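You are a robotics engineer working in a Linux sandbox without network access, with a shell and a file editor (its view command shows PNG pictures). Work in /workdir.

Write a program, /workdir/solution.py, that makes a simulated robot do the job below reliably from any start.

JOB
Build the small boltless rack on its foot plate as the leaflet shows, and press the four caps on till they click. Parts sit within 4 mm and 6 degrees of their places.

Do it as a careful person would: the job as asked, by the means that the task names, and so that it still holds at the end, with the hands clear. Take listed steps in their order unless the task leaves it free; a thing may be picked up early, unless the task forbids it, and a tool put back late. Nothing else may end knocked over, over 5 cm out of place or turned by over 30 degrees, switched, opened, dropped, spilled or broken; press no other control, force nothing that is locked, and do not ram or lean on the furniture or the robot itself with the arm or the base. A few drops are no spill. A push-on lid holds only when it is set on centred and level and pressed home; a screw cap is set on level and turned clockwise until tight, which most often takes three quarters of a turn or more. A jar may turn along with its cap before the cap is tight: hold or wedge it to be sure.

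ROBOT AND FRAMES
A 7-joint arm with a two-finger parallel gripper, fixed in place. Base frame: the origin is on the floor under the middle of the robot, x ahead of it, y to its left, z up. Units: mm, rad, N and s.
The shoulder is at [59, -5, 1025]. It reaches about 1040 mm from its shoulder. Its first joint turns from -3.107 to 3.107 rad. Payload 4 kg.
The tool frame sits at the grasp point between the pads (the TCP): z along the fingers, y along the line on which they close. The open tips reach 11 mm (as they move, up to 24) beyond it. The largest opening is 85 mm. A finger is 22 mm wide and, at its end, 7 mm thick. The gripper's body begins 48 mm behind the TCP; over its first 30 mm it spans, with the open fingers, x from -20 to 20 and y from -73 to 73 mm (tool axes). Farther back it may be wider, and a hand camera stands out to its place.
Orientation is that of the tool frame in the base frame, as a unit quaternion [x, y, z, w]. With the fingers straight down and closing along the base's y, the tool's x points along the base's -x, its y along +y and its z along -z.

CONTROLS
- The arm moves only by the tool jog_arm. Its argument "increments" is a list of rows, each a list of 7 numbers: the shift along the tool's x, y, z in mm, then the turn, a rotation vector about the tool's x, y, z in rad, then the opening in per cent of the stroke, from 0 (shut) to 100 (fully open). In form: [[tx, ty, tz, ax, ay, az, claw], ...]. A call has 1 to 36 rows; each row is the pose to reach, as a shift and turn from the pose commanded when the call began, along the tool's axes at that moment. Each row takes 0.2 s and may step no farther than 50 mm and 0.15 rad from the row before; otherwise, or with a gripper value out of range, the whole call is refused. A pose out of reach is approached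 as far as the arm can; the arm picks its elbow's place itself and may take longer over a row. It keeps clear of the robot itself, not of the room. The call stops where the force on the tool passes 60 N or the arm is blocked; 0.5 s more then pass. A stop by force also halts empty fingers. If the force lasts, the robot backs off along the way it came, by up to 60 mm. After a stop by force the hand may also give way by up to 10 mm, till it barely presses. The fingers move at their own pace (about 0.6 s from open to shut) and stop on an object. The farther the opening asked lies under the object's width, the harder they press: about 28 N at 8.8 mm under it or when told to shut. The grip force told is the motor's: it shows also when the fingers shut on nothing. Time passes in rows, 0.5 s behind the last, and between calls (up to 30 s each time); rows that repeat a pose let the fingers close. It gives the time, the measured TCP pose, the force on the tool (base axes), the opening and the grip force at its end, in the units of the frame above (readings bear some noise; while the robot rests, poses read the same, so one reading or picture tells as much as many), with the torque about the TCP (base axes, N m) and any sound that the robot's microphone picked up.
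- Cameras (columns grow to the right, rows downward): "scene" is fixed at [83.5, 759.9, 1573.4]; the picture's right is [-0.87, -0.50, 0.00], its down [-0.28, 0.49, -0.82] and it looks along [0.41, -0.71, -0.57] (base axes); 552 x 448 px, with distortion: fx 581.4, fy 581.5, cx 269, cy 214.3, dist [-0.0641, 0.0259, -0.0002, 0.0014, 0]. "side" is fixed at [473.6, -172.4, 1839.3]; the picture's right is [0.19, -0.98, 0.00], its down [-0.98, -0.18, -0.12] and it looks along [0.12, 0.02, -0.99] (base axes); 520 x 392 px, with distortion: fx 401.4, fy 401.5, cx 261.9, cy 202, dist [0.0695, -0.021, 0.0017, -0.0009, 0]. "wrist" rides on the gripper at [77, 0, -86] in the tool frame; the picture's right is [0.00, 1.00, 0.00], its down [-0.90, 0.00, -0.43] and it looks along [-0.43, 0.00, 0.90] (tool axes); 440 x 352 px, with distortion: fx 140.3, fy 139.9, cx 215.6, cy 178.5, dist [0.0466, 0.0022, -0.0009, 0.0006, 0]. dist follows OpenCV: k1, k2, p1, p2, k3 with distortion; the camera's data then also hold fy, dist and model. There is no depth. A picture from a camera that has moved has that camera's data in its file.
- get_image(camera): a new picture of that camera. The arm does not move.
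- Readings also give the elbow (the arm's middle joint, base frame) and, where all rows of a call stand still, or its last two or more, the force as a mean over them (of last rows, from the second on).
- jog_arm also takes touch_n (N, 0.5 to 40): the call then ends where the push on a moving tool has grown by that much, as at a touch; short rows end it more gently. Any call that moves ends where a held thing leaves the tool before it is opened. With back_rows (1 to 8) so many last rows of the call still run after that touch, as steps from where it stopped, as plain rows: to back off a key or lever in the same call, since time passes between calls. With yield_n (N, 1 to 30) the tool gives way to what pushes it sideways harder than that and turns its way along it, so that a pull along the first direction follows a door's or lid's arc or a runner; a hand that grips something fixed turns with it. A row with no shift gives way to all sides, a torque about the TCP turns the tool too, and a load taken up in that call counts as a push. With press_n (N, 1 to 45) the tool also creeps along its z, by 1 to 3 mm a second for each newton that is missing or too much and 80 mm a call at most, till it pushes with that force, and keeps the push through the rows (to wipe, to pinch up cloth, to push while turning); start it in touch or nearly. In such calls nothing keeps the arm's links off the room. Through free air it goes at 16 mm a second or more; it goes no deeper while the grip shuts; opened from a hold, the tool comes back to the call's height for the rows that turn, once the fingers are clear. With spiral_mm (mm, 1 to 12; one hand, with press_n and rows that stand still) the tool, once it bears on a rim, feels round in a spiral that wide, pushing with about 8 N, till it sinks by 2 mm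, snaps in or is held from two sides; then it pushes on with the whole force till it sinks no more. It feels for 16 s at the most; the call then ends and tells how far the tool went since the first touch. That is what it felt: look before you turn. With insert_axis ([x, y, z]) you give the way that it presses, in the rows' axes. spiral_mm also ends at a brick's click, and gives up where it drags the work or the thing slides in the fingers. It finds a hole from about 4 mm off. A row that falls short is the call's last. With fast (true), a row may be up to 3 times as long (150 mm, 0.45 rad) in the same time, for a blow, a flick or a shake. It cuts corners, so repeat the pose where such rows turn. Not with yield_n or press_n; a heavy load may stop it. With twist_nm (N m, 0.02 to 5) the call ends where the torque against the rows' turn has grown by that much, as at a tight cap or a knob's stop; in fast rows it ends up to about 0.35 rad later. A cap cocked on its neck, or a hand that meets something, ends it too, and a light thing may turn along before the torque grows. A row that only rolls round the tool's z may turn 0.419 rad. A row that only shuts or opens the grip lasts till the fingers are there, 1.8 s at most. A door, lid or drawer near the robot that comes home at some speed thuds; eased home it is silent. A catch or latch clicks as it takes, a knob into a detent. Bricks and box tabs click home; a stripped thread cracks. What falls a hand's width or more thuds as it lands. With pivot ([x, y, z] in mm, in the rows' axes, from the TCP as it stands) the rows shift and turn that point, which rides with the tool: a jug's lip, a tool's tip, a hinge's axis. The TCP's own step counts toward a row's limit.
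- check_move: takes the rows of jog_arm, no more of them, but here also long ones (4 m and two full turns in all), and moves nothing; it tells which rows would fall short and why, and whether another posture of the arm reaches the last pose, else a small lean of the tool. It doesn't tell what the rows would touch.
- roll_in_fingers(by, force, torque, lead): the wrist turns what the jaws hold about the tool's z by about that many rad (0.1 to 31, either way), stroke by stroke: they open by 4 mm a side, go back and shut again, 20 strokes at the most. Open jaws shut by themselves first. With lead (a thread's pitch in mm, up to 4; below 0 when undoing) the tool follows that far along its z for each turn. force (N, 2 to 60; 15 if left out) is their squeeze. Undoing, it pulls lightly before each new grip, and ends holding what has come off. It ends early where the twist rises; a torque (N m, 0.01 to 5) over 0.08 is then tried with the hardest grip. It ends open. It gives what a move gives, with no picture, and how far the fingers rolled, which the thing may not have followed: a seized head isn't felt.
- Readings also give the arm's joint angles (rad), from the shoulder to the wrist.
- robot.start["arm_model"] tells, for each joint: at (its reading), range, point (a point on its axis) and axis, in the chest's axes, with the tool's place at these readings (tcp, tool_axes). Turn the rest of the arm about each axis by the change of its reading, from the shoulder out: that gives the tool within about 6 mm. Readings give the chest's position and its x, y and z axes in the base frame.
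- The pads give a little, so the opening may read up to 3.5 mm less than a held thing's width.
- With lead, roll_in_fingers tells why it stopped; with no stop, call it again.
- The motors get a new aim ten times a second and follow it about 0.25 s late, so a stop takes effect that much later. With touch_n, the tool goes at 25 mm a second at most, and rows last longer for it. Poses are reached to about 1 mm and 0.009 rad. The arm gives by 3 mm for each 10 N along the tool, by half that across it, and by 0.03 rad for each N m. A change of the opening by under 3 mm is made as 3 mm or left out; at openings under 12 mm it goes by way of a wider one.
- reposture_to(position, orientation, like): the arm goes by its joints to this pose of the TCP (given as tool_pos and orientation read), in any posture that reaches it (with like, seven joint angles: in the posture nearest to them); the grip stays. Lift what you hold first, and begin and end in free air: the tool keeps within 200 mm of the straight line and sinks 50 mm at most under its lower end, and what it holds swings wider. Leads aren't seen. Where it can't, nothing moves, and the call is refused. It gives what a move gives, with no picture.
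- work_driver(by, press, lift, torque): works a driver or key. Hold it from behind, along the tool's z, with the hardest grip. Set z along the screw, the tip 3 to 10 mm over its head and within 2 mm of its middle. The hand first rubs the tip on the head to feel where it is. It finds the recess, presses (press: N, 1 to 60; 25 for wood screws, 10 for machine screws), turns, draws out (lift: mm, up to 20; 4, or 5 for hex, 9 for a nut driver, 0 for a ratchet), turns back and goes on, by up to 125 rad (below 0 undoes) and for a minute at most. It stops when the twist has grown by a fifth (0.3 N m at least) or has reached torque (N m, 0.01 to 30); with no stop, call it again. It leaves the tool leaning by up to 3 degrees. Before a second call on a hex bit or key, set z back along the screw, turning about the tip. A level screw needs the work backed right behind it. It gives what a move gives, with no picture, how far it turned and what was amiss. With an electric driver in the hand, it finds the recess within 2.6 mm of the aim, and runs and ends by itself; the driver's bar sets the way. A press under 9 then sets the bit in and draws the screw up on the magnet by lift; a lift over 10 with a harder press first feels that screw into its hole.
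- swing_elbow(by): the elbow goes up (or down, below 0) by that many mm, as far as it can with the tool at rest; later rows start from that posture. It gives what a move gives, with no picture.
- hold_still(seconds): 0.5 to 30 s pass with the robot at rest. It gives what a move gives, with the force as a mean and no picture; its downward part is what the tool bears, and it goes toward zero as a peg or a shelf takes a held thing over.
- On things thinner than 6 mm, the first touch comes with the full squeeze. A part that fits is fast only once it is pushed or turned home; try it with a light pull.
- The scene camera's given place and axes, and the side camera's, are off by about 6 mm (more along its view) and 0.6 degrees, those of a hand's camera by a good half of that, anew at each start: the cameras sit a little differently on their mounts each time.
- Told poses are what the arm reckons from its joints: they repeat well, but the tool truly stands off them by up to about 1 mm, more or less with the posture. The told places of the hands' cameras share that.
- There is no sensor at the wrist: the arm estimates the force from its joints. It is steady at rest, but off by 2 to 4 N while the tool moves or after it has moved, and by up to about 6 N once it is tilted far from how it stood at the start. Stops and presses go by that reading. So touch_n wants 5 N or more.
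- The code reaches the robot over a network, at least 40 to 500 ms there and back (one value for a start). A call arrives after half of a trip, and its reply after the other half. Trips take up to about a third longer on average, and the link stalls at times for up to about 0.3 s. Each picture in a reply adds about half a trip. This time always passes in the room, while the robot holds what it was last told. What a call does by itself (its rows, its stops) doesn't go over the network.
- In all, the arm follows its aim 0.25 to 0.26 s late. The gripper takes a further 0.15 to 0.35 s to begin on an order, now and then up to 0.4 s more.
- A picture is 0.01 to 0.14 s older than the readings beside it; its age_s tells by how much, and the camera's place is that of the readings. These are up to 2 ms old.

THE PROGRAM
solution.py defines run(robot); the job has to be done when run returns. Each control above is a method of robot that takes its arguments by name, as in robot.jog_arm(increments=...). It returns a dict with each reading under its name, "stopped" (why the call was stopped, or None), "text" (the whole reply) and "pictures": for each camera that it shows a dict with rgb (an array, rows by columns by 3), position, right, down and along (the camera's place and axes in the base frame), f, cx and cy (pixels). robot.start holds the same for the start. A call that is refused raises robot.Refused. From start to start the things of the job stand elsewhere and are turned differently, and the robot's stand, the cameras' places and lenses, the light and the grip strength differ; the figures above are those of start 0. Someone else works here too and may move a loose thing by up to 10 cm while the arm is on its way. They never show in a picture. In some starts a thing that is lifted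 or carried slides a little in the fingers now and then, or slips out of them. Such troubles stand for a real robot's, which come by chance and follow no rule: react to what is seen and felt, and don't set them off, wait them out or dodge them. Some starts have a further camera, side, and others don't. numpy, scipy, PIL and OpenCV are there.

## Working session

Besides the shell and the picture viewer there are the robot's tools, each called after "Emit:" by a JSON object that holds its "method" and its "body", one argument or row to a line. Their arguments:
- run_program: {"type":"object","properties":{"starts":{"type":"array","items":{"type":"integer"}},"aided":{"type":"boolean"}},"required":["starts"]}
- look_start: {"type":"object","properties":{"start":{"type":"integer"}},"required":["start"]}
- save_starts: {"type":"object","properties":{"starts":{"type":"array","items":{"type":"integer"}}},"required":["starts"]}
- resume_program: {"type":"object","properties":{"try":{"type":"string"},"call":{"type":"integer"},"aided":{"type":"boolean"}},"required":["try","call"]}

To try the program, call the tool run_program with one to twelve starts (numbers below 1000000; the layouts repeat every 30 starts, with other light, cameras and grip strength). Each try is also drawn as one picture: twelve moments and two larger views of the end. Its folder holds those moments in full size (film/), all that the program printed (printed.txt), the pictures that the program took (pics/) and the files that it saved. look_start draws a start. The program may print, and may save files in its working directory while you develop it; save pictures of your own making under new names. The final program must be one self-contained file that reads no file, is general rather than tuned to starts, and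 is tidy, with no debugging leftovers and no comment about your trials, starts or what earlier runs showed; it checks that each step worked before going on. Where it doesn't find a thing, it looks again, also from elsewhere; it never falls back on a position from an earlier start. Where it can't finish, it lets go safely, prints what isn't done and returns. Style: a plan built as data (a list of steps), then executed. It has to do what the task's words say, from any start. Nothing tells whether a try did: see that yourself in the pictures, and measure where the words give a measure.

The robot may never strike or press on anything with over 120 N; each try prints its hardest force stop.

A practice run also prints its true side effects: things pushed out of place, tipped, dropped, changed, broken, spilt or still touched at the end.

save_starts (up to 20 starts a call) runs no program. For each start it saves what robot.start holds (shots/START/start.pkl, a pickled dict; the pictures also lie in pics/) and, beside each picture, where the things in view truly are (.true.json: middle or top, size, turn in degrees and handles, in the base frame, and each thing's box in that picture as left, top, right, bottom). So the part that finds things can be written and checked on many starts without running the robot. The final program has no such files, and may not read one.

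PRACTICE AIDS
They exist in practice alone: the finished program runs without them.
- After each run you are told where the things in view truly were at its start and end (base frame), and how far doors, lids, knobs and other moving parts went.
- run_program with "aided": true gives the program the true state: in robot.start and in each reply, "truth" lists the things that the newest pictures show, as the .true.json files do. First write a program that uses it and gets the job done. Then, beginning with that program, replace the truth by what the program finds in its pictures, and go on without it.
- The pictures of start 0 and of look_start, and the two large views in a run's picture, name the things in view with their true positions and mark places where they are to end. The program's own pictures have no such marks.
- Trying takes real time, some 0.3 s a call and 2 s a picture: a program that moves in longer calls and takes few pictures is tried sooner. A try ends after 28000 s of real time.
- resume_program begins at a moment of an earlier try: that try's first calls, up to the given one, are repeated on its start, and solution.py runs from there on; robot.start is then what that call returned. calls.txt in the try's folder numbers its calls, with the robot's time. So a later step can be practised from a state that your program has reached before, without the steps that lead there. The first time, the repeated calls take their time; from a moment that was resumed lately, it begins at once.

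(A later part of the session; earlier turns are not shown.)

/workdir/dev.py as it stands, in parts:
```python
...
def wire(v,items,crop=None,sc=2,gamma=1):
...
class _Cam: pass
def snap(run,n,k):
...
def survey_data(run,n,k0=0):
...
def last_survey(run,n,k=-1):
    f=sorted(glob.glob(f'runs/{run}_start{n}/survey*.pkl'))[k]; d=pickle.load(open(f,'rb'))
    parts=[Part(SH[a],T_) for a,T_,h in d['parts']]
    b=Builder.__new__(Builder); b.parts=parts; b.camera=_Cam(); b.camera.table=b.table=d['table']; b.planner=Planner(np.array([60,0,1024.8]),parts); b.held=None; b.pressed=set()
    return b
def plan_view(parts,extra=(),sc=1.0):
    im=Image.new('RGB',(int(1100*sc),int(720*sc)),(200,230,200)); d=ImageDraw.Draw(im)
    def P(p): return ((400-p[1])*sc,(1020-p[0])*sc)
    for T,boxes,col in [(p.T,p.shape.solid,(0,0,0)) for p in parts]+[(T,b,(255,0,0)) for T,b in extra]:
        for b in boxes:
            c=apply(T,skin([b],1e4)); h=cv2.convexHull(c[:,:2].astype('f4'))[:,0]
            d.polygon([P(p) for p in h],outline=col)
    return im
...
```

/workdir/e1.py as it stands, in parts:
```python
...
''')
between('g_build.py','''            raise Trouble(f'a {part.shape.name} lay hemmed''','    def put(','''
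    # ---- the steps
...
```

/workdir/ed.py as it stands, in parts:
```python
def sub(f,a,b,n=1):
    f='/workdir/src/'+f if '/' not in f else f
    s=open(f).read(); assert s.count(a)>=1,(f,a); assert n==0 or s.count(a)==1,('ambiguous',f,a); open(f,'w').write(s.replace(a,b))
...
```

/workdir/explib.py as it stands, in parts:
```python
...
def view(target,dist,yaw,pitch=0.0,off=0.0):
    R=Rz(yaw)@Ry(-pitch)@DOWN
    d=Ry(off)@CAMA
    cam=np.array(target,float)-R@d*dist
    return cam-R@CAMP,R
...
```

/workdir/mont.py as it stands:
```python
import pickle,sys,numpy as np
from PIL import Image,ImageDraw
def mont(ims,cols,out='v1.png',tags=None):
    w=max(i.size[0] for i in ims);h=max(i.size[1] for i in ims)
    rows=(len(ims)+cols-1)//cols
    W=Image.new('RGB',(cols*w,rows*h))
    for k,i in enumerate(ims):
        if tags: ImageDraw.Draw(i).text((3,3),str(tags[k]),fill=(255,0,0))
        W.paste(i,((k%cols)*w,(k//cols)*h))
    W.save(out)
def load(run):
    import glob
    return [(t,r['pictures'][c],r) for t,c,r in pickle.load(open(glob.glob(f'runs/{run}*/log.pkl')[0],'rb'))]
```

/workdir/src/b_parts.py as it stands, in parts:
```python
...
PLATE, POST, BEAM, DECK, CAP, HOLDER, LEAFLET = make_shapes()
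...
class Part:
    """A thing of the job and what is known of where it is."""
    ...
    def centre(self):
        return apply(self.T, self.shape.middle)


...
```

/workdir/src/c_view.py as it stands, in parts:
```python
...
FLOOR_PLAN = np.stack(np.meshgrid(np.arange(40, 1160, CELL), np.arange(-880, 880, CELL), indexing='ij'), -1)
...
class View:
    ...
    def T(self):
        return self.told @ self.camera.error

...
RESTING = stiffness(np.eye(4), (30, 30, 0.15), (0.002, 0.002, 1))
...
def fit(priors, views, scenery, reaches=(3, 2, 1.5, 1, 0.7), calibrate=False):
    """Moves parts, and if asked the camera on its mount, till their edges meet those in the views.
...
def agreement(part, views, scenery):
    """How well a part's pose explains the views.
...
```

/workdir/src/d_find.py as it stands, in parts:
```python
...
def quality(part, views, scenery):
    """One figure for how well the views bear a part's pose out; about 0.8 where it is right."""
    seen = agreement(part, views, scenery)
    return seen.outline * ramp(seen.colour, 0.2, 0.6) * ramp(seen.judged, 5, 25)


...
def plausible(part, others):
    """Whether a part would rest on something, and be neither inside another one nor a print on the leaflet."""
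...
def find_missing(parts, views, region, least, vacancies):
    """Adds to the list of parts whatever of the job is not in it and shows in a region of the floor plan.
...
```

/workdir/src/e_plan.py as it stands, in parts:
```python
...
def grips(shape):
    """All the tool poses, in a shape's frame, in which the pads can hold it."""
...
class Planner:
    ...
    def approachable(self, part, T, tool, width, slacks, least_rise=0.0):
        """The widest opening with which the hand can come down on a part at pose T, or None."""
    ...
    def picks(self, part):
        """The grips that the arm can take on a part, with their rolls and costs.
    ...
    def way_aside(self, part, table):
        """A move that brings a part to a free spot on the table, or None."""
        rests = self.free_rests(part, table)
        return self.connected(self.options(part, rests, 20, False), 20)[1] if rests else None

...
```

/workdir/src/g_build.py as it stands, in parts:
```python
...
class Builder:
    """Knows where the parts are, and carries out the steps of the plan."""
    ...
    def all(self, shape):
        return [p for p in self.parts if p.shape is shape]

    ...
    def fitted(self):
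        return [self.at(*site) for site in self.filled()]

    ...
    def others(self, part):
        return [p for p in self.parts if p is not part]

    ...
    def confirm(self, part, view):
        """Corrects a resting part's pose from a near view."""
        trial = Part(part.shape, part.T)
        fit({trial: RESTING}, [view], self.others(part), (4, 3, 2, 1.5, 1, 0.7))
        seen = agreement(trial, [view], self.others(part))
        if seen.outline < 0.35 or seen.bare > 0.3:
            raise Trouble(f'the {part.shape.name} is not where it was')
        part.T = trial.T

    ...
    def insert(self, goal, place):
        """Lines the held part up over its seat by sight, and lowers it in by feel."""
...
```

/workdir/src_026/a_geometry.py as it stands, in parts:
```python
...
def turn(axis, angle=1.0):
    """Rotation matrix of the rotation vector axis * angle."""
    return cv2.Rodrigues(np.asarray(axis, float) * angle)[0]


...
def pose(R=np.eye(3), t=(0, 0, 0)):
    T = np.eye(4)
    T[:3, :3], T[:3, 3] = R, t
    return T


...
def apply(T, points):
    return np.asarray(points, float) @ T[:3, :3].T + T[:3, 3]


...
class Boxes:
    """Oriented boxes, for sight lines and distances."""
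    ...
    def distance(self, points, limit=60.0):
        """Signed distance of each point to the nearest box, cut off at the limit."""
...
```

```bash
cd /workdir && python - <<'EOF'
import pickle,numpy as np,glob,re,collections
R=pickle.load(open('/tmp/conf0.pkl','rb'))+pickle.load(open('/tmp/conf1.pkl','rb'))
G=collections.defaultdict(list)
for f in sorted(glob.glob('runs/0*_start*/log.txt')):
    if int(f[5:8])<16: continue
    for l in open(f):
        if ' confirm ' in l:
            v=[float(x) for x in re.findall(r'\[([^\]]*)\]',l)[2].split()]; G[l.split()[2]].append(v[0]-v[3]/2)
for n,ts in (('post',(.25,.3,.35)),('beam',(.5,.6,.7,.75)),('deck',(.4,.45,.5)),('cap',(.45,.55,.6))):
    A=np.array([r[1:] for r in R if r[0]==n]); d,m,o,c,j,b=A.T; s=o-b/2
    print(n,len(G[n]),np.round(np.sort(G[n])[:9],2))
    for t in ts: print('  ',t,'missed',[f'{(s>=t)[(m>a)&(m<z)].sum()}/{((m>a)&(m<z)).sum()}' for a,z in ((6,15),(15,40),(40,999))])
EOF
```

```text
post 349 [0.29 0.3  0.33 0.39 0.4  0.41 0.43 0.44 0.44]
   0.25 missed ['25/65', '15/268', '4/286']
   0.3 missed ['17/65', '8/268', '2/286']
   0.35 missed ['9/65', '7/268', '2/286']
beam 170 [0.72 0.79 0.83 0.87 0.89 0.89 0.89 0.93 0.93]
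   0.5 missed ['28/40', '24/54', '17/120']
   0.6 missed ['28/40', '24/54', '15/120']
   0.7 missed ['28/40', '24/54', '14/120']
   0.75 missed ['28/40', '23/54', '12/120']
deck 77 [0.36 0.38 0.46 0.48 0.48 0.5  0.5  0.5  0.5 ]
   0.4 missed ['4/11', '1/24', '0/77']
   0.45 missed ['2/11', '1/24', '0/77']
   0.5 missed ['0/11', '0/24', '0/77']
cap 308 [0.64 0.64 0.64 0.66 0.68 0.69 0.69 0.71 0.72]
   0.45 missed ['1/29', '1/154', '7/228']
   0.55 missed ['0/29', '0/154', '5/228']
   0.6 missed ['0/29', '0/154', '5/228']
```

```bash
cd /workdir && cat > /tmp/e.py <<'EOF'
import sys; sys.path.insert(0,'/workdir')
from ed import *
sub('g_build.py','''        """Corrects a resting part's pose from a near view."""
''','''        """Corrects a resting part's pose from a near view; less must show of one that a survey has borne out."""
''')
sub('g_build.py','''        if seen.outline < 0.35 or seen.bare > 0.3:
''','''        if seen.outline - seen.bare / 2 < (0.2 if part in self.queried else 0.35):
            self.queried.add(part)
''')
EOF
python /tmp/e.py; ./build.sh; cat > t23.py <<'EOF'
exec(open('/workdir/dev.py').read())
import collections
D=collections.defaultdict(list)
files=[f for f in sorted(glob.glob('runs/0*_start*/log.txt')) if f[5:8] in ('020','021','026','028')][int(sys.argv[1])::2]
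for f in files:
    run,n=f[5:8],int(f[14:-8]); L=open(f).read().split('\n')
    for j,i in enumerate([i for i,l in enumerate(L) if ' RECOVER' in l][1:]):
        ks=[]
        for l in L[i:]:
            if 'SURVEY' in l: break
            if ' PIC ' in l: ks.append(int(l.split()[-1]))
        if len(ks)<8: continue
        V=[snap(run,n,k)[0] for k in ks[:15]]; b=last_survey(run,n,j+1); fitted=b.fitted()
        for p in b.parts:
            t=Part(p.shape,p.T); fit({t:RESTING},V,b.others(p),(2,1.5,1,.7)); a=agreement(t,V,b.others(p))
            if a.judged>30: D[p.shape.name+(' fitted' if p in fitted else '')].append((a.outline,a.colour,f'{run}:{n}#{j+1}/{a.judged:.0f}'))
pickle.dump(dict(D),open(f'/tmp/rev{sys.argv[1]}.pkl','wb'))
EOF
export OMP_NUM_THREADS=1; (python t23.py 0 & python t23.py 1; wait); python - <<'EOF'
import pickle
A,B=(pickle.load(open(f'/tmp/rev{i}.pkl','rb')) for i in (0,1))
for k in sorted(A):
    v=A[k]+B.get(k,[]); print(k,len(v),'outline',' '.join('%.2f(%s)'%(x[0],x[2]) for x in sorted(v)[:2]),'colour',' '.join('%.2f(%s)'%(x[1],x[2]) for x in sorted(v,key=lambda x:x[1])[:2]))
EOF
```

```text
built
beam 48 outline 0.74(028:168#4/484) 0.77(028:163#1/703) colour 0.83(028:168#3/746) 0.83(028:172#1/792)
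beam fitted 81 outline 0.00(026:153#1/169) 0.00(020:121#1/57) colour 0.00(020:121#1/57) 0.00(026:152#2/83)
cap 140 outline 0.71(028:165#1/288) 0.73(028:172#1/337) colour 0.53(028:174#3/229) 0.53(028:174#3/220)
cap fitted 152 outline 0.61(028:174#4/278) 0.62(028:174#4/103) colour 0.43(021:149#1/59) 0.65(026:155#1/276)
deck 31 outline 0.62(028:160#1/404) 0.64(028:174#1/365) colour 0.96(028:168#1/483) 0.96(028:168#3/611)
deck fitted 42 outline 0.55(028:174#4/918) 0.59(026:150#1/867) colour 0.95(028:170#1/1021) 0.95(021:149#1/766)
foot plate 73 outline 0.63(028:174#4/546) 0.66(026:150#1/613) colour 0.66(021:149#1/559) 0.66(021:139#3/573)
leaflet 73 outline 0.83(028:174#3/198) 0.84(028:174#1/156) colour 0.84(028:173#2/250) 0.85(020:133#1/143)
post 52 outline 0.57(028:168#1/456) 0.59(028:168#4/460) colour 0.76(028:168#4/667) 0.76(028:168#2/279)
post fitted 240 outline 0.43(028:174#4/130) 0.59(028:174#4/150) colour 0.48(026:157#1/71) 0.57(021:149#1/55)
post holder 73 outline 0.49(028:160#1/856) 0.52(028:174#1/970) colour 0.94(028:160#1/856) 0.94(028:165#1/751)
```

Emit:
{"method": "run_program", "body": {
  "starts": [168,175,176,177,178,179,180,181,182,183]
}}

```text
start 168: the program ran to its end; ended at 1188 s after 419 calls; force stops 0; side effects: none; picture: runs/029_start168/film.png
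truly, at the start (base frame, mm): rack foot plate middle [543.0, -145.0, 761.0], turned -156.0 degrees; rack post middle [408.0, 269.0, 820.0], turned -82.0 degrees; rack post middle [494.0, -4.0, 750.0], turned 89.0 degrees; rack post middle [688.0, 59.0, 820.0], turned 179.0 degrees; rack post middle [385.0, 162.0, 820.0], turned -159.0 degrees; rack beam middle [471.0, -430.0, 752.0], turned 86.0 degrees; rack beam middle [375.0, -420.0, 752.0], turned -88.0 degrees; rack deck middle [631.0, -512.0, 758.0], turned 130.0 degrees; post cap middle [502.0, 299.0, 748.0], turned 92.0 degrees; post cap middle [394.0, 35.0, 748.0], turned -118.0 degrees; post cap middle [574.0, 255.0, 748.0], turned 33.0 degrees; post cap middle [753.0, 216.0, 748.0], turned 82.0 degrees; post holder middle [605.0, 84.0, 760.0], turned -85.0 degrees
truly, at the end (base frame, mm): rack foot plate middle [543.0, -145.0, 761.0], turned -156.0 degrees; rack post middle [677.0, -152.0, 832.0], turned -156.0 degrees; rack post middle [409.0, -138.0, 832.0], turned -156.0 degrees; rack post middle [628.0, -42.0, 832.0], turned -156.0 degrees; rack post middle [458.0, -248.0, 832.0], turned 24.0 degrees; rack beam middle [518.0, -90.0, 863.0], turned -156.0 degrees; rack beam middle [567.0, -199.0, 863.0], turned 24.0 degrees; rack deck middle [542.0, -145.0, 885.0], turned -156.0 degrees; post cap middle [409.0, -138.0, 909.0], turned 24.0 degrees; post cap middle [458.0, -248.0, 908.0], turned 114.0 degrees; post cap middle [676.0, -152.0, 908.0], turned 24.0 degrees; post cap middle [627.0, -42.0, 908.0], turned 114.0 degrees; post holder middle [605.0, 84.0, 760.0], turned -85.0 degrees
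stand post 2: the post is not where it was
set cap 2 on: the part fell out of the fingers
The rack is built and its four caps have clicked home.

start 175: the program ran to its end; ended at 952 s after 313 calls; force stops 0; side effects: none; picture: runs/029_start175/film.png
truly, at the start (base frame, mm): rack foot plate middle [597.0, -198.0, 761.0], turned 23.0 degrees; rack post middle [539.0, 38.0, 820.0], turned -26.0 degrees; rack post middle [587.0, -39.0, 759.0], turned -5.0 degrees; rack post middle [711.0, 224.0, 820.0], turned -179.0 degrees; rack post middle [551.0, 127.0, 820.0], turned 102.0 degrees; rack beam middle [539.0, -482.0, 752.0], turned -92.0 degrees; rack beam middle [453.0, -505.0, 752.0], turned 112.0 degrees; rack deck middle [725.0, -530.0, 758.0], turned -137.0 degrees; post cap middle [476.0, 313.0, 748.0], turned -16.0 degrees; post cap middle [467.0, 75.0, 748.0], turned 47.0 degrees; post cap middle [502.0, -29.0, 749.0], turned -95.0 degrees; post cap middle [414.0, 104.0, 748.0], turned -84.0 degrees
truly, at the end (base frame, mm): rack foot plate middle [597.0, -198.0, 761.0], turned 23.0 degrees; rack post middle [685.0, -96.0, 832.0], turned -157.0 degrees; rack post middle [463.0, -188.0, 832.0], turned 22.0 degrees; rack post middle [510.0, -299.0, 832.0], turned -157.0 degrees; rack post middle [731.0, -207.0, 832.0], turned -157.0 degrees; rack beam middle [574.0, -142.0, 863.0], turned 22.0 degrees; rack beam middle [620.0, -253.0, 863.0], turned -158.0 degrees; rack deck middle [597.0, -198.0, 885.0], turned -158.0 degrees; post cap middle [684.0, -96.0, 908.0], turned -67.0 degrees; post cap middle [464.0, -188.0, 909.0], turned -67.0 degrees; post cap middle [731.0, -207.0, 908.0], turned 23.0 degrees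; post cap middle [510.0, -299.0, 908.0], turned -157.0 degrees; post holder middle [677.0, 51.0, 760.0], turned -106.0 degrees
The rack is built and its four caps have clicked home.

start 176: the program ran to its end; ended at 854 s after 313 calls; force stops 0; side effects: none; picture: runs/029_start176/film.png
truly, at the start (base frame, mm): rack foot plate middle [567.0, -184.0, 761.0], turned 79.0 degrees; rack post middle [492.0, 74.0, 820.0], turned -12.0 degrees; rack post middle [395.0, -42.0, 820.0], turned 7.0 degrees; rack post middle [582.0, 212.0, 820.0], turned 61.0 degrees; rack post middle [651.0, 54.0, 836.0], turned -128.0 degrees; rack beam middle [546.0, -524.0, 752.0], turned 122.0 degrees; rack beam middle [407.0, -509.0, 752.0], turned -98.0 degrees; rack deck middle [798.0, -523.0, 758.0], turned 120.0 degrees; post cap middle [398.0, 187.0, 748.0], turned 120.0 degrees; post cap middle [437.0, 39.0, 748.0], turned 62.0 degrees; post cap middle [521.0, 251.0, 748.0], turned 84.0 degrees; post cap middle [381.0, -94.0, 748.0], turned -31.0 degrees; post holder middle [599.0, 71.0, 760.0], turned -97.0 degrees
truly, at the end (base frame, mm): rack foot plate middle [567.0, -184.0, 761.0], turned 79.0 degrees; rack post middle [486.0, -290.0, 832.0], turned -101.0 degrees; rack post middle [531.0, -55.0, 832.0], turned 79.0 degrees; rack post middle [648.0, -78.0, 832.0], turned 79.0 degrees; rack post middle [604.0, -313.0, 832.0], turned -101.0 degrees; rack beam middle [508.0, -173.0, 863.0], turned 79.0 degrees; rack beam middle [626.0, -195.0, 863.0], turned -101.0 degrees; rack deck middle [567.0, -183.0, 885.0], turned 79.0 degrees; post cap middle [648.0, -78.0, 909.0], turned 79.0 degrees; post cap middle [486.0, -290.0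, 909.0], turned -11.0 degrees; post cap middle [604.0, -313.0, 908.0], turned 79.0 degrees; post cap middle [530.0, -55.0, 909.0], turned -101.0 degrees; post holder middle [599.0, 71.0, 760.0], turned -97.0 degrees
The rack is built and its four caps have clicked home.

start 177: the program ran to its end; ended at 828 s after 262 calls; force stops 0; side effects: none; picture: runs/029_start177/film.png
truly, at the start (base frame, mm): rack foot plate middle [736.0, -172.0, 761.0], turned 97.0 degrees; rack post middle [566.0, 108.0, 820.0], turned -64.0 degrees; rack post middle [874.0, -133.0, 820.0], turned 115.0 degrees; rack post middle [655.0, 38.0, 820.0], turned -83.0 degrees; rack post middle [773.0, 229.0, 820.0], turned -171.0 degrees; rack beam middle [588.0, -479.0, 752.0], turned -104.0 degrees; rack beam middle [553.0, -203.0, 752.0], turned -76.0 degrees; rack deck middle [795.0, -479.0, 758.0], turned 25.0 degrees; post cap middle [701.0, 27.0, 748.0], turned 61.0 degrees; post cap middle [634.0, 121.0, 748.0], turned 165.0 degrees; post cap middle [561.0, -20.0, 748.0], turned -165.0 degrees; post cap middle [596.0, 196.0, 748.0], turned -2.0 degrees
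truly, at the end (base frame, mm): rack foot plate middle [736.0, -172.0, 761.0], turned 97.0 degrees; rack post middle [810.0, -284.0, 832.0], turned 97.0 degrees; rack post middle [874.0, -133.0, 820.0], turned 115.0 degrees; rack post middle [781.0, -46.0, 832.0], turned -83.0 degrees; rack post middle [690.0, -299.0, 832.0], turned 97.0 degrees; rack beam middle [588.0, -479.0, 752.0], turned -104.0 degrees; rack beam middle [553.0, -203.0, 752.0], turned -76.0 degrees; rack deck middle [795.0, -479.0, 758.0], turned 25.0 degrees; post cap middle [701.0, 27.0, 748.0], turned 61.0 degrees; post cap middle [634.0, 121.0, 748.0], turned 165.0 degrees; post cap middle [561.0, -20.0, 748.0], turned -165.0 degrees; post cap middle [596.0, 196.0, 748.0], turned -2.0 degrees
stand post 4: no post could be reached
stand post 4: no post could be reached
stand post 4: no post could be reached
stand post 4: no post could be reached
stand post 4: no post could be reached
stand post 4: no post could be reached
Not done: stand post 4, hook in beam 1, hook in beam 2, lay the deck on, set cap 1 on, set cap 2 on, set cap 3 on, set cap 4 on, press cap 1 home, press cap 2 home, press cap 3 home, press cap 4 home

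start 178: the program ran to its end; ended at 1253 s after 475 calls; force stops 0; side effects: none; picture: runs/029_start178/film.png
truly, at the start (base frame, mm): rack foot plate middle [527.0, 167.0, 761.0], turned -49.0 degrees; rack post middle [341.0, 579.0, 820.0], turned 164.0 degrees; rack post middle [645.0, 352.0, 820.0], turned -39.0 degrees; rack post middle [455.0, 404.0, 820.0], turned 44.0 degrees; rack post middle [250.0, 264.0, 820.0], turned -158.0 degrees; rack beam middle [734.0, -84.0, 752.0], turned -49.0 degrees; rack beam middle [719.0, -137.0, 752.0], turned -44.0 degrees; rack deck middle [867.0, -6.0, 758.0], turned 142.0 degrees; post cap middle [249.0, 464.0, 748.0], turned 155.0 degrees; post cap middle [566.0, 637.0, 748.0], turned 163.0 degrees; post cap middle [452.0, 57.0, 748.0], turned 62.0 degrees; post cap middle [635.0, 280.0, 748.0], turned -51.0 degrees
truly, at the end (base frame, mm): rack foot plate middle [527.0, 168.0, 761.0], turned -49.0 degrees; rack post middle [651.0, 117.0, 832.0], turned 131.0 degrees; rack post middle [403.0, 218.0, 832.0], turned -49.0 degrees; rack post middle [493.0, 297.0, 832.0], turned -49.0 degrees; rack post middle [561.0, 38.0, 832.0], turned 131.0 degrees; rack beam middle [482.0, 128.0, 863.0], turned -49.0 degrees; rack beam middle [573.0, 208.0, 863.0], turned -49.0 degrees; rack deck middle [528.0, 168.0, 885.0], turned 131.0 degrees; post cap middle [651.0, 118.0, 908.0], turned 131.0 degrees; post cap middle [403.0, 218.0, 909.0], turned -48.0 degrees; post cap middle [561.0, 39.0, 908.0], turned -139.0 degrees; post cap middle [494.0, 297.0, 909.0], turned -49.0 degrees
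stand post 1: the part fell out of the fingers
set cap 4 on: the cap would not go in
The rack is built and its four caps have clicked home.

start 179: the program ran to its end; ended at 802 s after 300 calls; force stops 0; side effects: none; picture: runs/029_start179/film.png
truly, at the start (base frame, mm): rack foot plate middle [601.0, -267.0, 761.0], turned 89.0 degrees; rack post middle [723.0, -185.0, 820.0], turned 113.0 degrees; rack post middle [529.0, 63.0, 820.0], turned 96.0 degrees; rack post middle [680.0, 163.0, 820.0], turned 140.0 degrees; rack post middle [509.0, 137.0, 820.0], turned 147.0 degrees; rack beam middle [492.0, -543.0, 752.0], turned -110.0 degrees; rack beam middle [363.0, -585.0, 752.0], turned 78.0 degrees; rack deck middle [685.0, -642.0, 758.0], turned -43.0 degrees; post cap middle [464.0, -82.0, 748.0], turned 33.0 degrees; post cap middle [417.0, 129.0, 748.0], turned 26.0 degrees; post cap middle [390.0, -28.0, 748.0], turned -65.0 degrees; post cap middle [412.0, -100.0, 748.0], turned 70.0 degrees; post holder middle [623.0, 30.0, 760.0], turned -90.0 degrees
truly, at the end (base frame, mm): rack foot plate middle [601.0, -267.0, 761.0], turned 89.0 degrees; rack post middle [543.0, -146.0, 832.0], turned 89.0 degrees; rack post middle [662.0, -148.0, 832.0], turned 89.0 degrees; rack post middle [659.0, -387.0, 832.0], turned 89.0 degrees; rack post middle [539.0, -385.0, 832.0], turned 89.0 degrees; rack beam middle [541.0, -266.0, 863.0], turned -91.0 degrees; rack beam middle [660.0, -267.0, 863.0], turned 89.0 degrees; rack deck middle [601.0, -267.0, 885.0], turned -91.0 degrees; post cap middle [662.0, -148.0, 908.0], turned -92.0 degrees; post cap middle [659.0, -386.0, 908.0], turned 88.0 degrees; post cap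 middle [539.0, -384.0, 909.0], turned -1.0 degrees; post cap middle [543.0, -146.0, 908.0], turned -1.0 degrees; post holder middle [623.0, 30.0, 760.0], turned -90.0 degrees
The rack is built and its four caps have clicked home.

start 180: the program ran to its end; ended at 895 s after 301 calls; force stops 0; side effects: none; picture: runs/029_start180/film.png
truly, at the start (base frame, mm): rack foot plate middle [672.0, -153.0, 761.0], turned -97.0 degrees; rack post middle [841.0, -146.0, 820.0], turned -162.0 degrees; rack post middle [662.0, 55.0, 820.0], turned -134.0 degrees; rack post middle [575.0, 115.0, 837.0], turned 174.0 degrees; rack post middle [592.0, 185.0, 820.0], turned -102.0 degrees; rack beam middle [625.0, -441.0, 752.0], turned -108.0 degrees; rack beam middle [554.0, -451.0, 752.0], turned 92.0 degrees; rack deck middle [760.0, -479.0, 758.0], turned -92.0 degrees; post cap middle [568.0, 48.0, 748.0], turned 141.0 degrees; post cap middle [581.0, 116.0, 748.0], turned 49.0 degrees; post cap middle [507.0, -72.0, 748.0], turned -21.0 degrees; post cap middle [930.0, 100.0, 748.0], turned 76.0 degrees
truly, at the end (base frame, mm): rack foot plate middle [672.0, -153.0, 761.0], turned -97.0 degrees; rack post middle [627.0, -26.0, 832.0], turned 83.0 degrees; rack post middle [746.0, -41.0, 832.0], turned -97.0 degrees; rack post middle [598.0, -264.0, 832.0], turned 83.0 degrees; rack post middle [717.0, -279.0, 832.0], turned -97.0 degrees; rack beam middle [613.0, -145.0, 863.0], turned 83.0 degrees; rack beam middle [731.0, -160.0, 863.0], turned 83.0 degrees; rack deck middle [673.0, -152.0, 885.0], turned -97.0 degrees; post cap middle [598.0, -263.0, 909.0], turned 83.0 degrees; post cap middle [717.0, -279.0, 908.0],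 turned 83.0 degrees; post cap middle [746.0, -42.0, 908.0], turned 83.0 degrees; post cap middle [627.0, -26.0, 908.0], turned 174.0 degrees
The rack is built and its four caps have clicked home.

start 181: the program ran to its end; ended at 788 s after 298 calls; force stops 0; side effects: none; picture: runs/029_start181/film.png
truly, at the start (base frame, mm): rack foot plate middle [602.0, -265.0, 761.0], turned 179.0 degrees; rack post middle [730.0, 128.0, 820.0], turned 88.0 degrees; rack post middle [452.0, -92.0, 820.0], turned -86.0 degrees; rack post middle [509.0, 202.0, 820.0], turned 48.0 degrees; rack post middle [716.0, -144.0, 820.0], turned -93.0 degrees; rack beam middle [513.0, -653.0, 752.0], turned -71.0 degrees; rack beam middle [401.0, -443.0, 752.0], turned 97.0 degrees; rack deck middle [689.0, -536.0, 758.0], turned 60.0 degrees; post cap middle [645.0, -82.0, 748.0], turned -146.0 degrees; post cap middle [519.0, 0.0, 748.0], turned -165.0 degrees; post cap middle [529.0, 109.0, 748.0], turned -94.0 degrees; post cap middle [556.0, 52.0, 748.0], turned -165.0 degrees; post holder middle [673.0, 30.0, 760.0], turned -90.0 degrees
truly, at the end (base frame, mm): rack foot plate middle [602.0, -265.0, 761.0], turned 179.0 degrees; rack post middle [483.0, -204.0, 832.0], turned -1.0 degrees; rack post middle [721.0, -326.0, 832.0], turned 0.0 degrees; rack post middle [722.0, -206.0, 832.0], turned 180.0 degrees; rack post middle [482.0, -324.0, 832.0], turned 179.0 degrees; rack beam middle [603.0, -204.0, 863.0], turned 0.0 degrees; rack beam middle [602.0, -325.0, 863.0], turned 180.0 degrees; rack deck middle [602.0, -265.0, 885.0], turned 0.0 degrees; post cap middle [722.0, -206.0, 908.0], turned -91.0 degrees; post cap middle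 [483.0, -204.0, 909.0], turned 179.0 degrees; post cap middle [483.0, -324.0, 909.0], turned -90.0 degrees; post cap middle [721.0, -326.0, 909.0], turned -90.0 degrees; post holder middle [673.0, 30.0, 760.0], turned -90.0 degrees
The rack is built and its four caps have clicked home.

start 182: the program ran to its end; ended at 800 s after 298 calls; force stops 0; side effects: none; picture: runs/029_start182/film.png
truly, at the start (base frame, mm): rack foot plate middle [555.0, -137.0, 761.0], turned -62.0 degrees; rack post middle [499.0, 118.0, 820.0], turned 107.0 degrees; rack post middle [584.0, 151.0, 820.0], turned -139.0 degrees; rack post middle [437.0, 191.0, 756.0], turned 85.0 degrees; rack post middle [775.0, 179.0, 820.0], turned -79.0 degrees; rack beam middle [514.0, -437.0, 752.0], turned -95.0 degrees; rack beam middle [462.0, -471.0, 752.0], turned -97.0 degrees; rack deck middle [679.0, -476.0, 758.0], turned -53.0 degrees; post cap middle [802.0, 272.0, 748.0], turned 39.0 degrees; post cap middle [766.0, 118.0, 748.0], turned 76.0 degrees; post cap middle [579.0, 213.0, 748.0], turned 131.0 degrees; post cap middle [473.0, 299.0, 748.0], turned 91.0 degrees; post holder middle [673.0, 130.0, 760.0], turned -90.0 degrees
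truly, at the end (base frame, mm): rack foot plate middle [555.0, -137.0, 761.0], turned -62.0 degrees; rack post middle [665.0, -215.0, 832.0], turned 118.0 degrees; rack post middle [559.0, -271.0, 832.0], turned -62.0 degrees; rack post middle [446.0, -60.0, 832.0], turned 118.0 degrees; rack post middle [552.0, -4.0, 832.0], turned -62.0 degrees; rack beam middle [502.0, -166.0, 863.0], turned -62.0 degrees; rack beam middle [608.0, -110.0, 863.0], turned -62.0 degrees; rack deck middle [556.0, -138.0, 885.0], turned -62.0 degrees; post cap middle [446.0, -61.0, 908.0], turned -63.0 degrees; post cap middle [552.0, -5.0, 908.0], turned 118.0 degrees; post cap middle [559.0, -271.0, 908.0], turned 118.0 degrees; post cap middle [665.0, -215.0, 908.0], turned 27.0 degrees; post holder middle [673.0, 130.0, 760.0], turned -90.0 degrees
The rack is built and its four caps have clicked home.

start 183: the program ran to its end; ended at 924 s after 300 calls; force stops 0; side effects: none; picture: runs/029_start183/film.png
truly, at the start (base frame, mm): rack foot plate middle [575.0, -122.0, 761.0], turned -102.0 degrees; rack post middle [613.0, 159.0, 836.0], turned 163.0 degrees; rack post middle [724.0, -156.0, 820.0], turned 151.0 degrees; rack post middle [731.0, -32.0, 820.0], turned 49.0 degrees; rack post middle [455.0, 99.0, 820.0], turned -102.0 degrees; rack beam middle [565.0, -468.0, 752.0], turned 87.0 degrees; rack beam middle [485.0, -489.0, 752.0], turned -85.0 degrees; rack deck middle [729.0, -399.0, 758.0], turned -13.0 degrees; post cap middle [775.0, 121.0, 748.0], turned -62.0 degrees; post cap middle [509.0, 229.0, 748.0], turned -103.0 degrees; post cap middle [431.0, 253.0, 748.0], turned 162.0 degrees; post cap middle [500.0, -319.0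, 748.0], turned -4.0 degrees; post holder middle [621.0, 156.0, 760.0], turned -90.0 degrees
truly, at the end (base frame, mm): rack foot plate middle [575.0, -122.0, 761.0], turned -102.0 degrees; rack post middle [659.0, -17.0, 832.0], turned 78.0 degrees; rack post middle [542.0, 8.0, 832.0], turned -102.0 degrees; rack post middle [492.0, -227.0, 832.0], turned 78.0 degrees; rack post middle [609.0, -252.0, 832.0], turned -102.0 degrees; rack beam middle [517.0, -110.0, 863.0], turned 78.0 degrees; rack beam middle [634.0, -135.0, 863.0], turned -102.0 degrees; rack deck middle [576.0, -123.0, 885.0], turned 78.0 degrees; post cap middle [541.0, 7.0, 908.0], turned -102.0 degrees; post cap middle [659.0, -17.0, 908.0], turned -102.0 degrees; post cap middle [492.0, -226.0, 909.0], turned 78.0 degrees; post cap middle [609.0, -252.0, 909.0], turned -12.0 degrees; post holder middle [621.0, 156.0, 760.0], turned -90.0 degrees
The rack is built and its four caps have clicked home.
```

```bash
cd /workdir && cp -r src src_029; grep -E "SURVEY" runs/029_start177/log.txt | head -2 | cut -c1-330;  grep -E "TAKE|PUT" runs/029_start177/log.txt | head -8 | cut -c1-150; grep -E "SURVEY" runs/021_start147/log.txt | head -1 | cut -c1-330; grep -E "TAKE|PUT" runs/021_start147/log.txt | head -10 | cut -c1-150; cat > t24.py <<'EOF'
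exec(open('/workdir/dev.py').read())
for run,n in (('029',177),('021',147)):
    b=last_survey(run,n,0); p=min(b.parts,key=lambda p:np.linalg.norm(p.centre-(874,-133,820))); P=b.planner
    g=grips(POST); ch,rolls,cost=P.picks(p); tools=p.T@rolls@g.G[ch]
    ok=[j for j in np.argsort(cost) if P.approachable(p,p.T,tools[j],20,(11,7,4,2.5))]
    lf=b.all(LEAFLET)[0]
    print(n,'picks',len(ch),'approachable',len(ok),'gap to leaflet box',Boxes([(lf.T,LEAFLET.solid)]).distance(apply(p.T,POST.points)).min(),lf.T[:3,3],'aside',P.way_aside(p,b.camera.table) is not None)
    for j in ok[:4]: print('   ',g.contact[ch[j]],'lean %.0f'%np.degrees(np.arccos(-tools[j][2,2])),cost[j].round(1))
b=last_survey('029',177,0); a=plan_view(b.parts,sc=.6)
v=min((snap('029',177,k)[0] for k in range(20,45)),key=lambda v:np.linalg.norm(v.eye-(800,-100,1050)))
im=Image.new('RGB',(1540,704)); im.paste(a,(0,0)); im.paste(wire(v,[(q.T,q.shape.solid) for q in b.parts if q.shape is LEAFLET]),(660,0)); im.save('v1.png')
EOF
OMP_NUM_THREADS=1 python t24.py
```

```text
 131.3 SURVEY cpu 34 cam [-1.61 -2.52 -0.33] [-0.07  0.27 -0.3 ] foot[736,-173,761] leaf[1069,-108,837] post[773,129,760] deck[795,-479,758] beam[589,-479,752] beam[553,-203,752] post[773,229,820] post[566,108,820] post[655,38,820] post[935,-114,758]t89 cap[562,-20,749] cap[635,121,749] cap[701,27,749] cap[596,196,749]
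 385.2 SURVEY cpu 2 cam [-1.61 -2.52 -0.33] [-0.07  0.27 -0.3 ] foot[736,-173,761] leaf[1069,-109,837] post[773,129,760] deck[795,-479,758] beam[588,-479,752] beam[553,-203,752] post[691,-299,832] post[810,-284,832] post[782,-46,832] post[936,-112,758]t89 cap[562,-20,749] cap[635,121,749] cap[701,27,749] cap[596,196,749]
 131.3 PUT post (1, 1)
 131.3  TAKE [566. 108. 820.] contact [  0.   0. 136.] close 0 lean 22/22 roll 0.00 open 42.0 final
 211.8 PUT post (-1, 1)
 211.8  TAKE [655.  38. 820.] contact [  0.   0. 136.] close 0 lean 11/11 roll 0.00 open 42.0 final
 248.6 PUT post (1, -1)
 248.6  TAKE [773. 229. 820.] contact [  0.   0. 136.] close 1 lean 23/22 roll 0.00 open 42.0 final
 292.4 PUT post (-1, -1)
 385.2 PUT post (-1, -1)
 182.1 SURVEY cpu 50 cam [-0.79  3.98 -1.53] [-0.15 -0.02 -0.12] foot[736,-172,761] leaf[1069,-107,837] post[773,130,760] deck[795,-478,758] beam[553,-203,752] beam[588,-479,752] post[566,108,820] post[773,229,820] post[655,38,820] cap[561,-19,748] cap[634,122,748] cap[701,27,748] cap[596,196,748] post[874,-133,820]
 182.1 PUT post (1, 1)
 182.1  TAKE [ 874. -133.  820.] contact [  0.   0. 136.] close 0 lean 45/45 roll 0.00 open 42.0 final
 268.6 PUT post (-1, 1)
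 268.6  TAKE [655.  38. 820.] contact [  0.   0. 136.] close 0 lean 11/11 roll 0.00 open 42.0 final
 305.5 PUT post (1, -1)
 305.5  TAKE [566. 108. 820.] contact [  0.   0. 136.] close 0 lean 11/11 roll 0.00 open 42.0 final
 348.3 PUT post (-1, -1)
 348.3  TAKE [773. 229. 820.] contact [  0.   0. 136.] close 1 lean 11/11 roll 0.00 open 42.0 final
 400.1 PUT beam (0, 1)
 400.1  TAKE [ 588. -479.  752.] contact [30.  0. 12.] close 1 lean 45/45 roll 0.00 open 34.0 final
177 picks 1163 approachable 0 gap to leaflet box -17.500347 [931.89 -90.78 745.08] aside False
147 picks 1631 approachable 1173 gap to leaflet box 33.599686 [931.51 -89.87 745.02] aside True
    [ 0.  0. 50.] lean 34 1.0
    [  0.   0. 136.] lean 34 1.1
    [  0.   0. 136.] lean 34 1.1
    [ 0.  0. 50.] lean 34 1.1
```

View /workdir/v1.png

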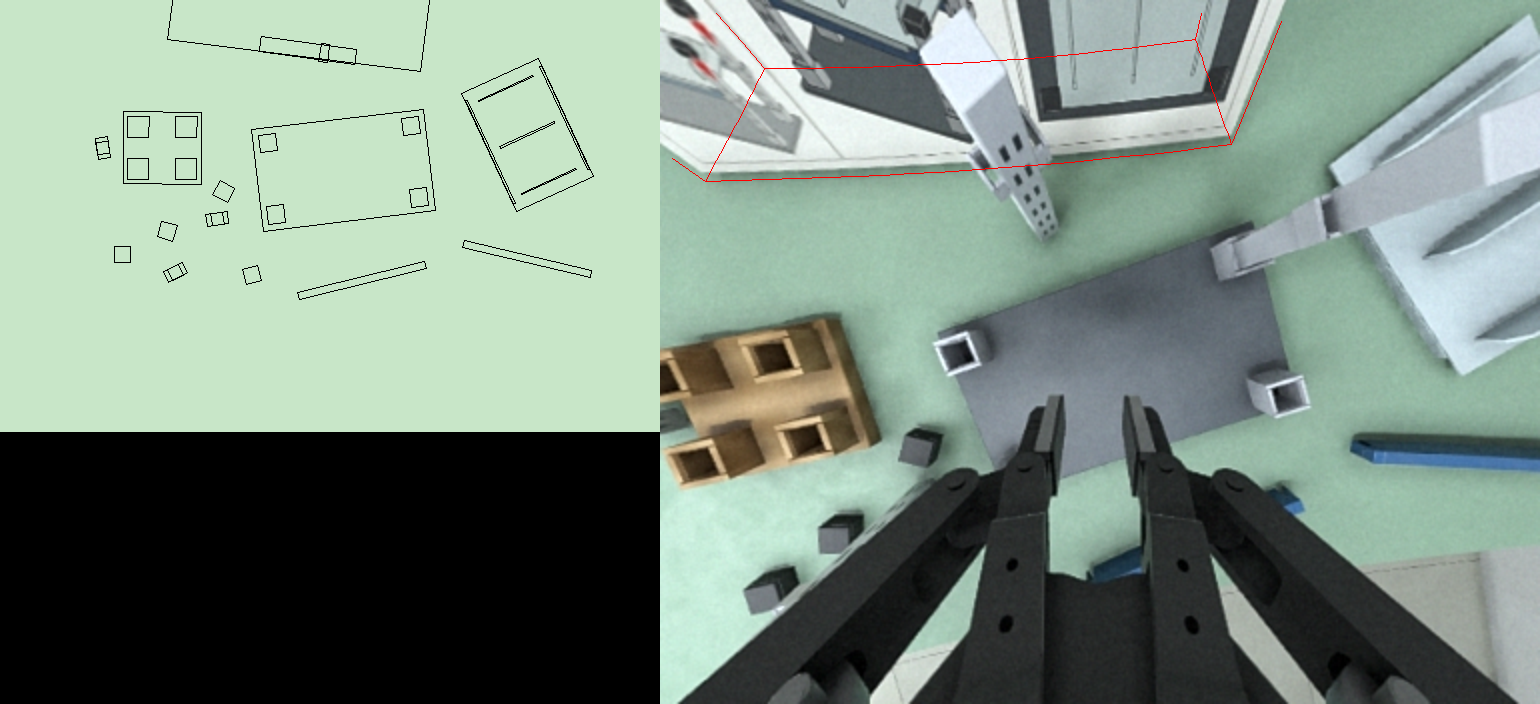

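```bash
cd /workdir && cat > t25.py <<'EOF'
exec(open('/workdir/dev.py').read())
near=np.linalg.norm(FLOOR_PLAN-(60,0),axis=2)<980
_bf=best_fit
def best_fit(shape,g,pr,V,sc):
    p,s=_bf(shape,g,pr,V,sc)
    if shape is POST and len(g)>1:
        lf=Boxes([(q.T,q.shape.solid) for q in sc if q.shape is LEAFLET])
        print('   cand',np.round(p.centre),'up %.2f'%p.T[2,2],'q %.2f'%s,np.array(agreement(p,V,sc)),plausible(p,sc),'leaf %.0f'%lf.distance(p.centre))
    return p,s
for run,n in (('029',177),('021',147)):
    V,old,table,T=survey_data(run,n); V[0].camera.table=table
    b=Builder.__new__(Builder); b.parts=parts=[]; b.held=None
    print(n,len(V)); find_missing(parts,V,ndimage.binary_dilation(table,iterations=3)&near,.52,b.vacancies)
    o=[p for p in parts if p.shape is not POST or p.centre[0]<850]
    t=Part(POST,pose(turn(Z,np.radians(115)),(874,-133,740))); fit({t:RESTING},V,o); print(' true',t.centre,quality(t,V,o),np.array(agreement(t,V,o)))
    ph=[p for p in old if p.shape is POST and p.centre[0]>850][0]; print(' logged',ph.centre,quality(ph,V,o),plausible(ph,o))
EOF
OMP_NUM_THREADS=1 python t25.py
```

```text
177 15
   cand [773. 229. 820.] up 1.00 q 0.84 [  0.84   0.86 732.91   0.09] True leaf 60
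   cand [566. 108. 820.] up 1.00 q 0.77 [  0.77   0.83 709.23   0.12] True leaf 60
   cand [655.  38. 820.] up 1.00 q 0.79 [  0.79   0.84 854.11   0.12] True leaf 60
   cand [514. -68. 927.] up 0.03 q 0.24 [  0.24   0.68 476.59   0.12] False leaf 60
   cand [ 933. -111.  759.] up -0.07 q 0.64 [  0.64   0.95 184.96   0.01] False leaf 0
   cand [ 834. -526.  744.] up -0.00 q 0.71 [  0.71   0.95 158.34   0.05] False leaf 60
   cand [ 874. -133.  825.] up 1.00 q 0.79 [  0.79   0.93 299.9    0.04] True leaf 60
 true [ 873.73 -133.22  820.01] 0.7919060540306189 [  0.79   0.91 317.81   0.07]
 logged [ 935.36 -113.61  757.64] 0.5118159980311 False
147 15
   cand [773. 229. 820.] up 1.00 q 0.82 [  0.82   0.87 666.29   0.08] True leaf 60
   cand [655.  38. 820.] up 1.00 q 0.81 [  0.81   0.85 794.12   0.11] True leaf 60
   cand [566. 108. 820.] up 1.00 q 0.78 [  0.78   0.86 619.48   0.09] True leaf 60
   cand [516. -54. 930.] up -0.04 q 0.23 [  0.23   0.63 420.24   0.18] False leaf 60
   cand [940. -68. 761.] up 0.05 q 0.66 [  0.66   0.94 113.13   0.01] False leaf -0
   cand [ 846. -521.  741.] up 0.00 q 0.73 [  0.73   0.91 106.94   0.09] False leaf 60
   cand [ 874. -133.  820.] up 1.00 q 0.82 [  0.82   0.93 309.83   0.05] True leaf 60
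 true [ 873.64 -132.68  819.99] 0.822187179014042 [  0.82   0.93 308.28   0.05]
 logged [ 873.81 -132.66  819.92] 0.8226883661548827 True
```

```bash
cd /workdir; ls; ls runs | tail -15; wc -l src/*.py; diff -r src src_029 && echo same
```

```text
build.sh
chk.py
debug_tail.py
dev.py
dev_old.py
dropper.py
e1.py
ed.py
eheld.py
exp.json
exp_drop.py
explib.py
k.py
lg.sh
log.txt
m0.png
m1.png
m2.png
m3.png
m4.png
mkheld.py
mont.py
near.py
pics
resid.py
runs
scramble.py
shots
solution.py
src
src_011
src_013
src_020
src_022
src_026
src_029
start0
sv.sh
t1.py
t10.py
t11.py
t12.py
t13.py
t14.py
t15.py
t16.py
t17.py
t18.py
t19.py
t2.py
t20.py
t21.py
t22.py
t23.py
t24.py
t25.py
t3.py
t4.py
t5.py
t6.py
t7.py
t8.py
t9.py
t9o.py
tdet.py
tdet2.py
tdrop.py
theld.py
tplan.py
tr.py
tsim.py
v1.png
v2.png
view.py
view2.py
028_start170
028_start171
028_start172
028_start173
028_start174
029_start168
029_start175
029_start176
029_start177
029_start178
029_start179
029_start180
029_start181
029_start182
029_start183
   135 src/a_geometry.py
   147 src/b_parts.py
   289 src/c_view.py
   304 src/d_find.py
   415 src/e_plan.py
    96 src/f_arm.py
   619 src/g_build.py
  2005 total
same
```

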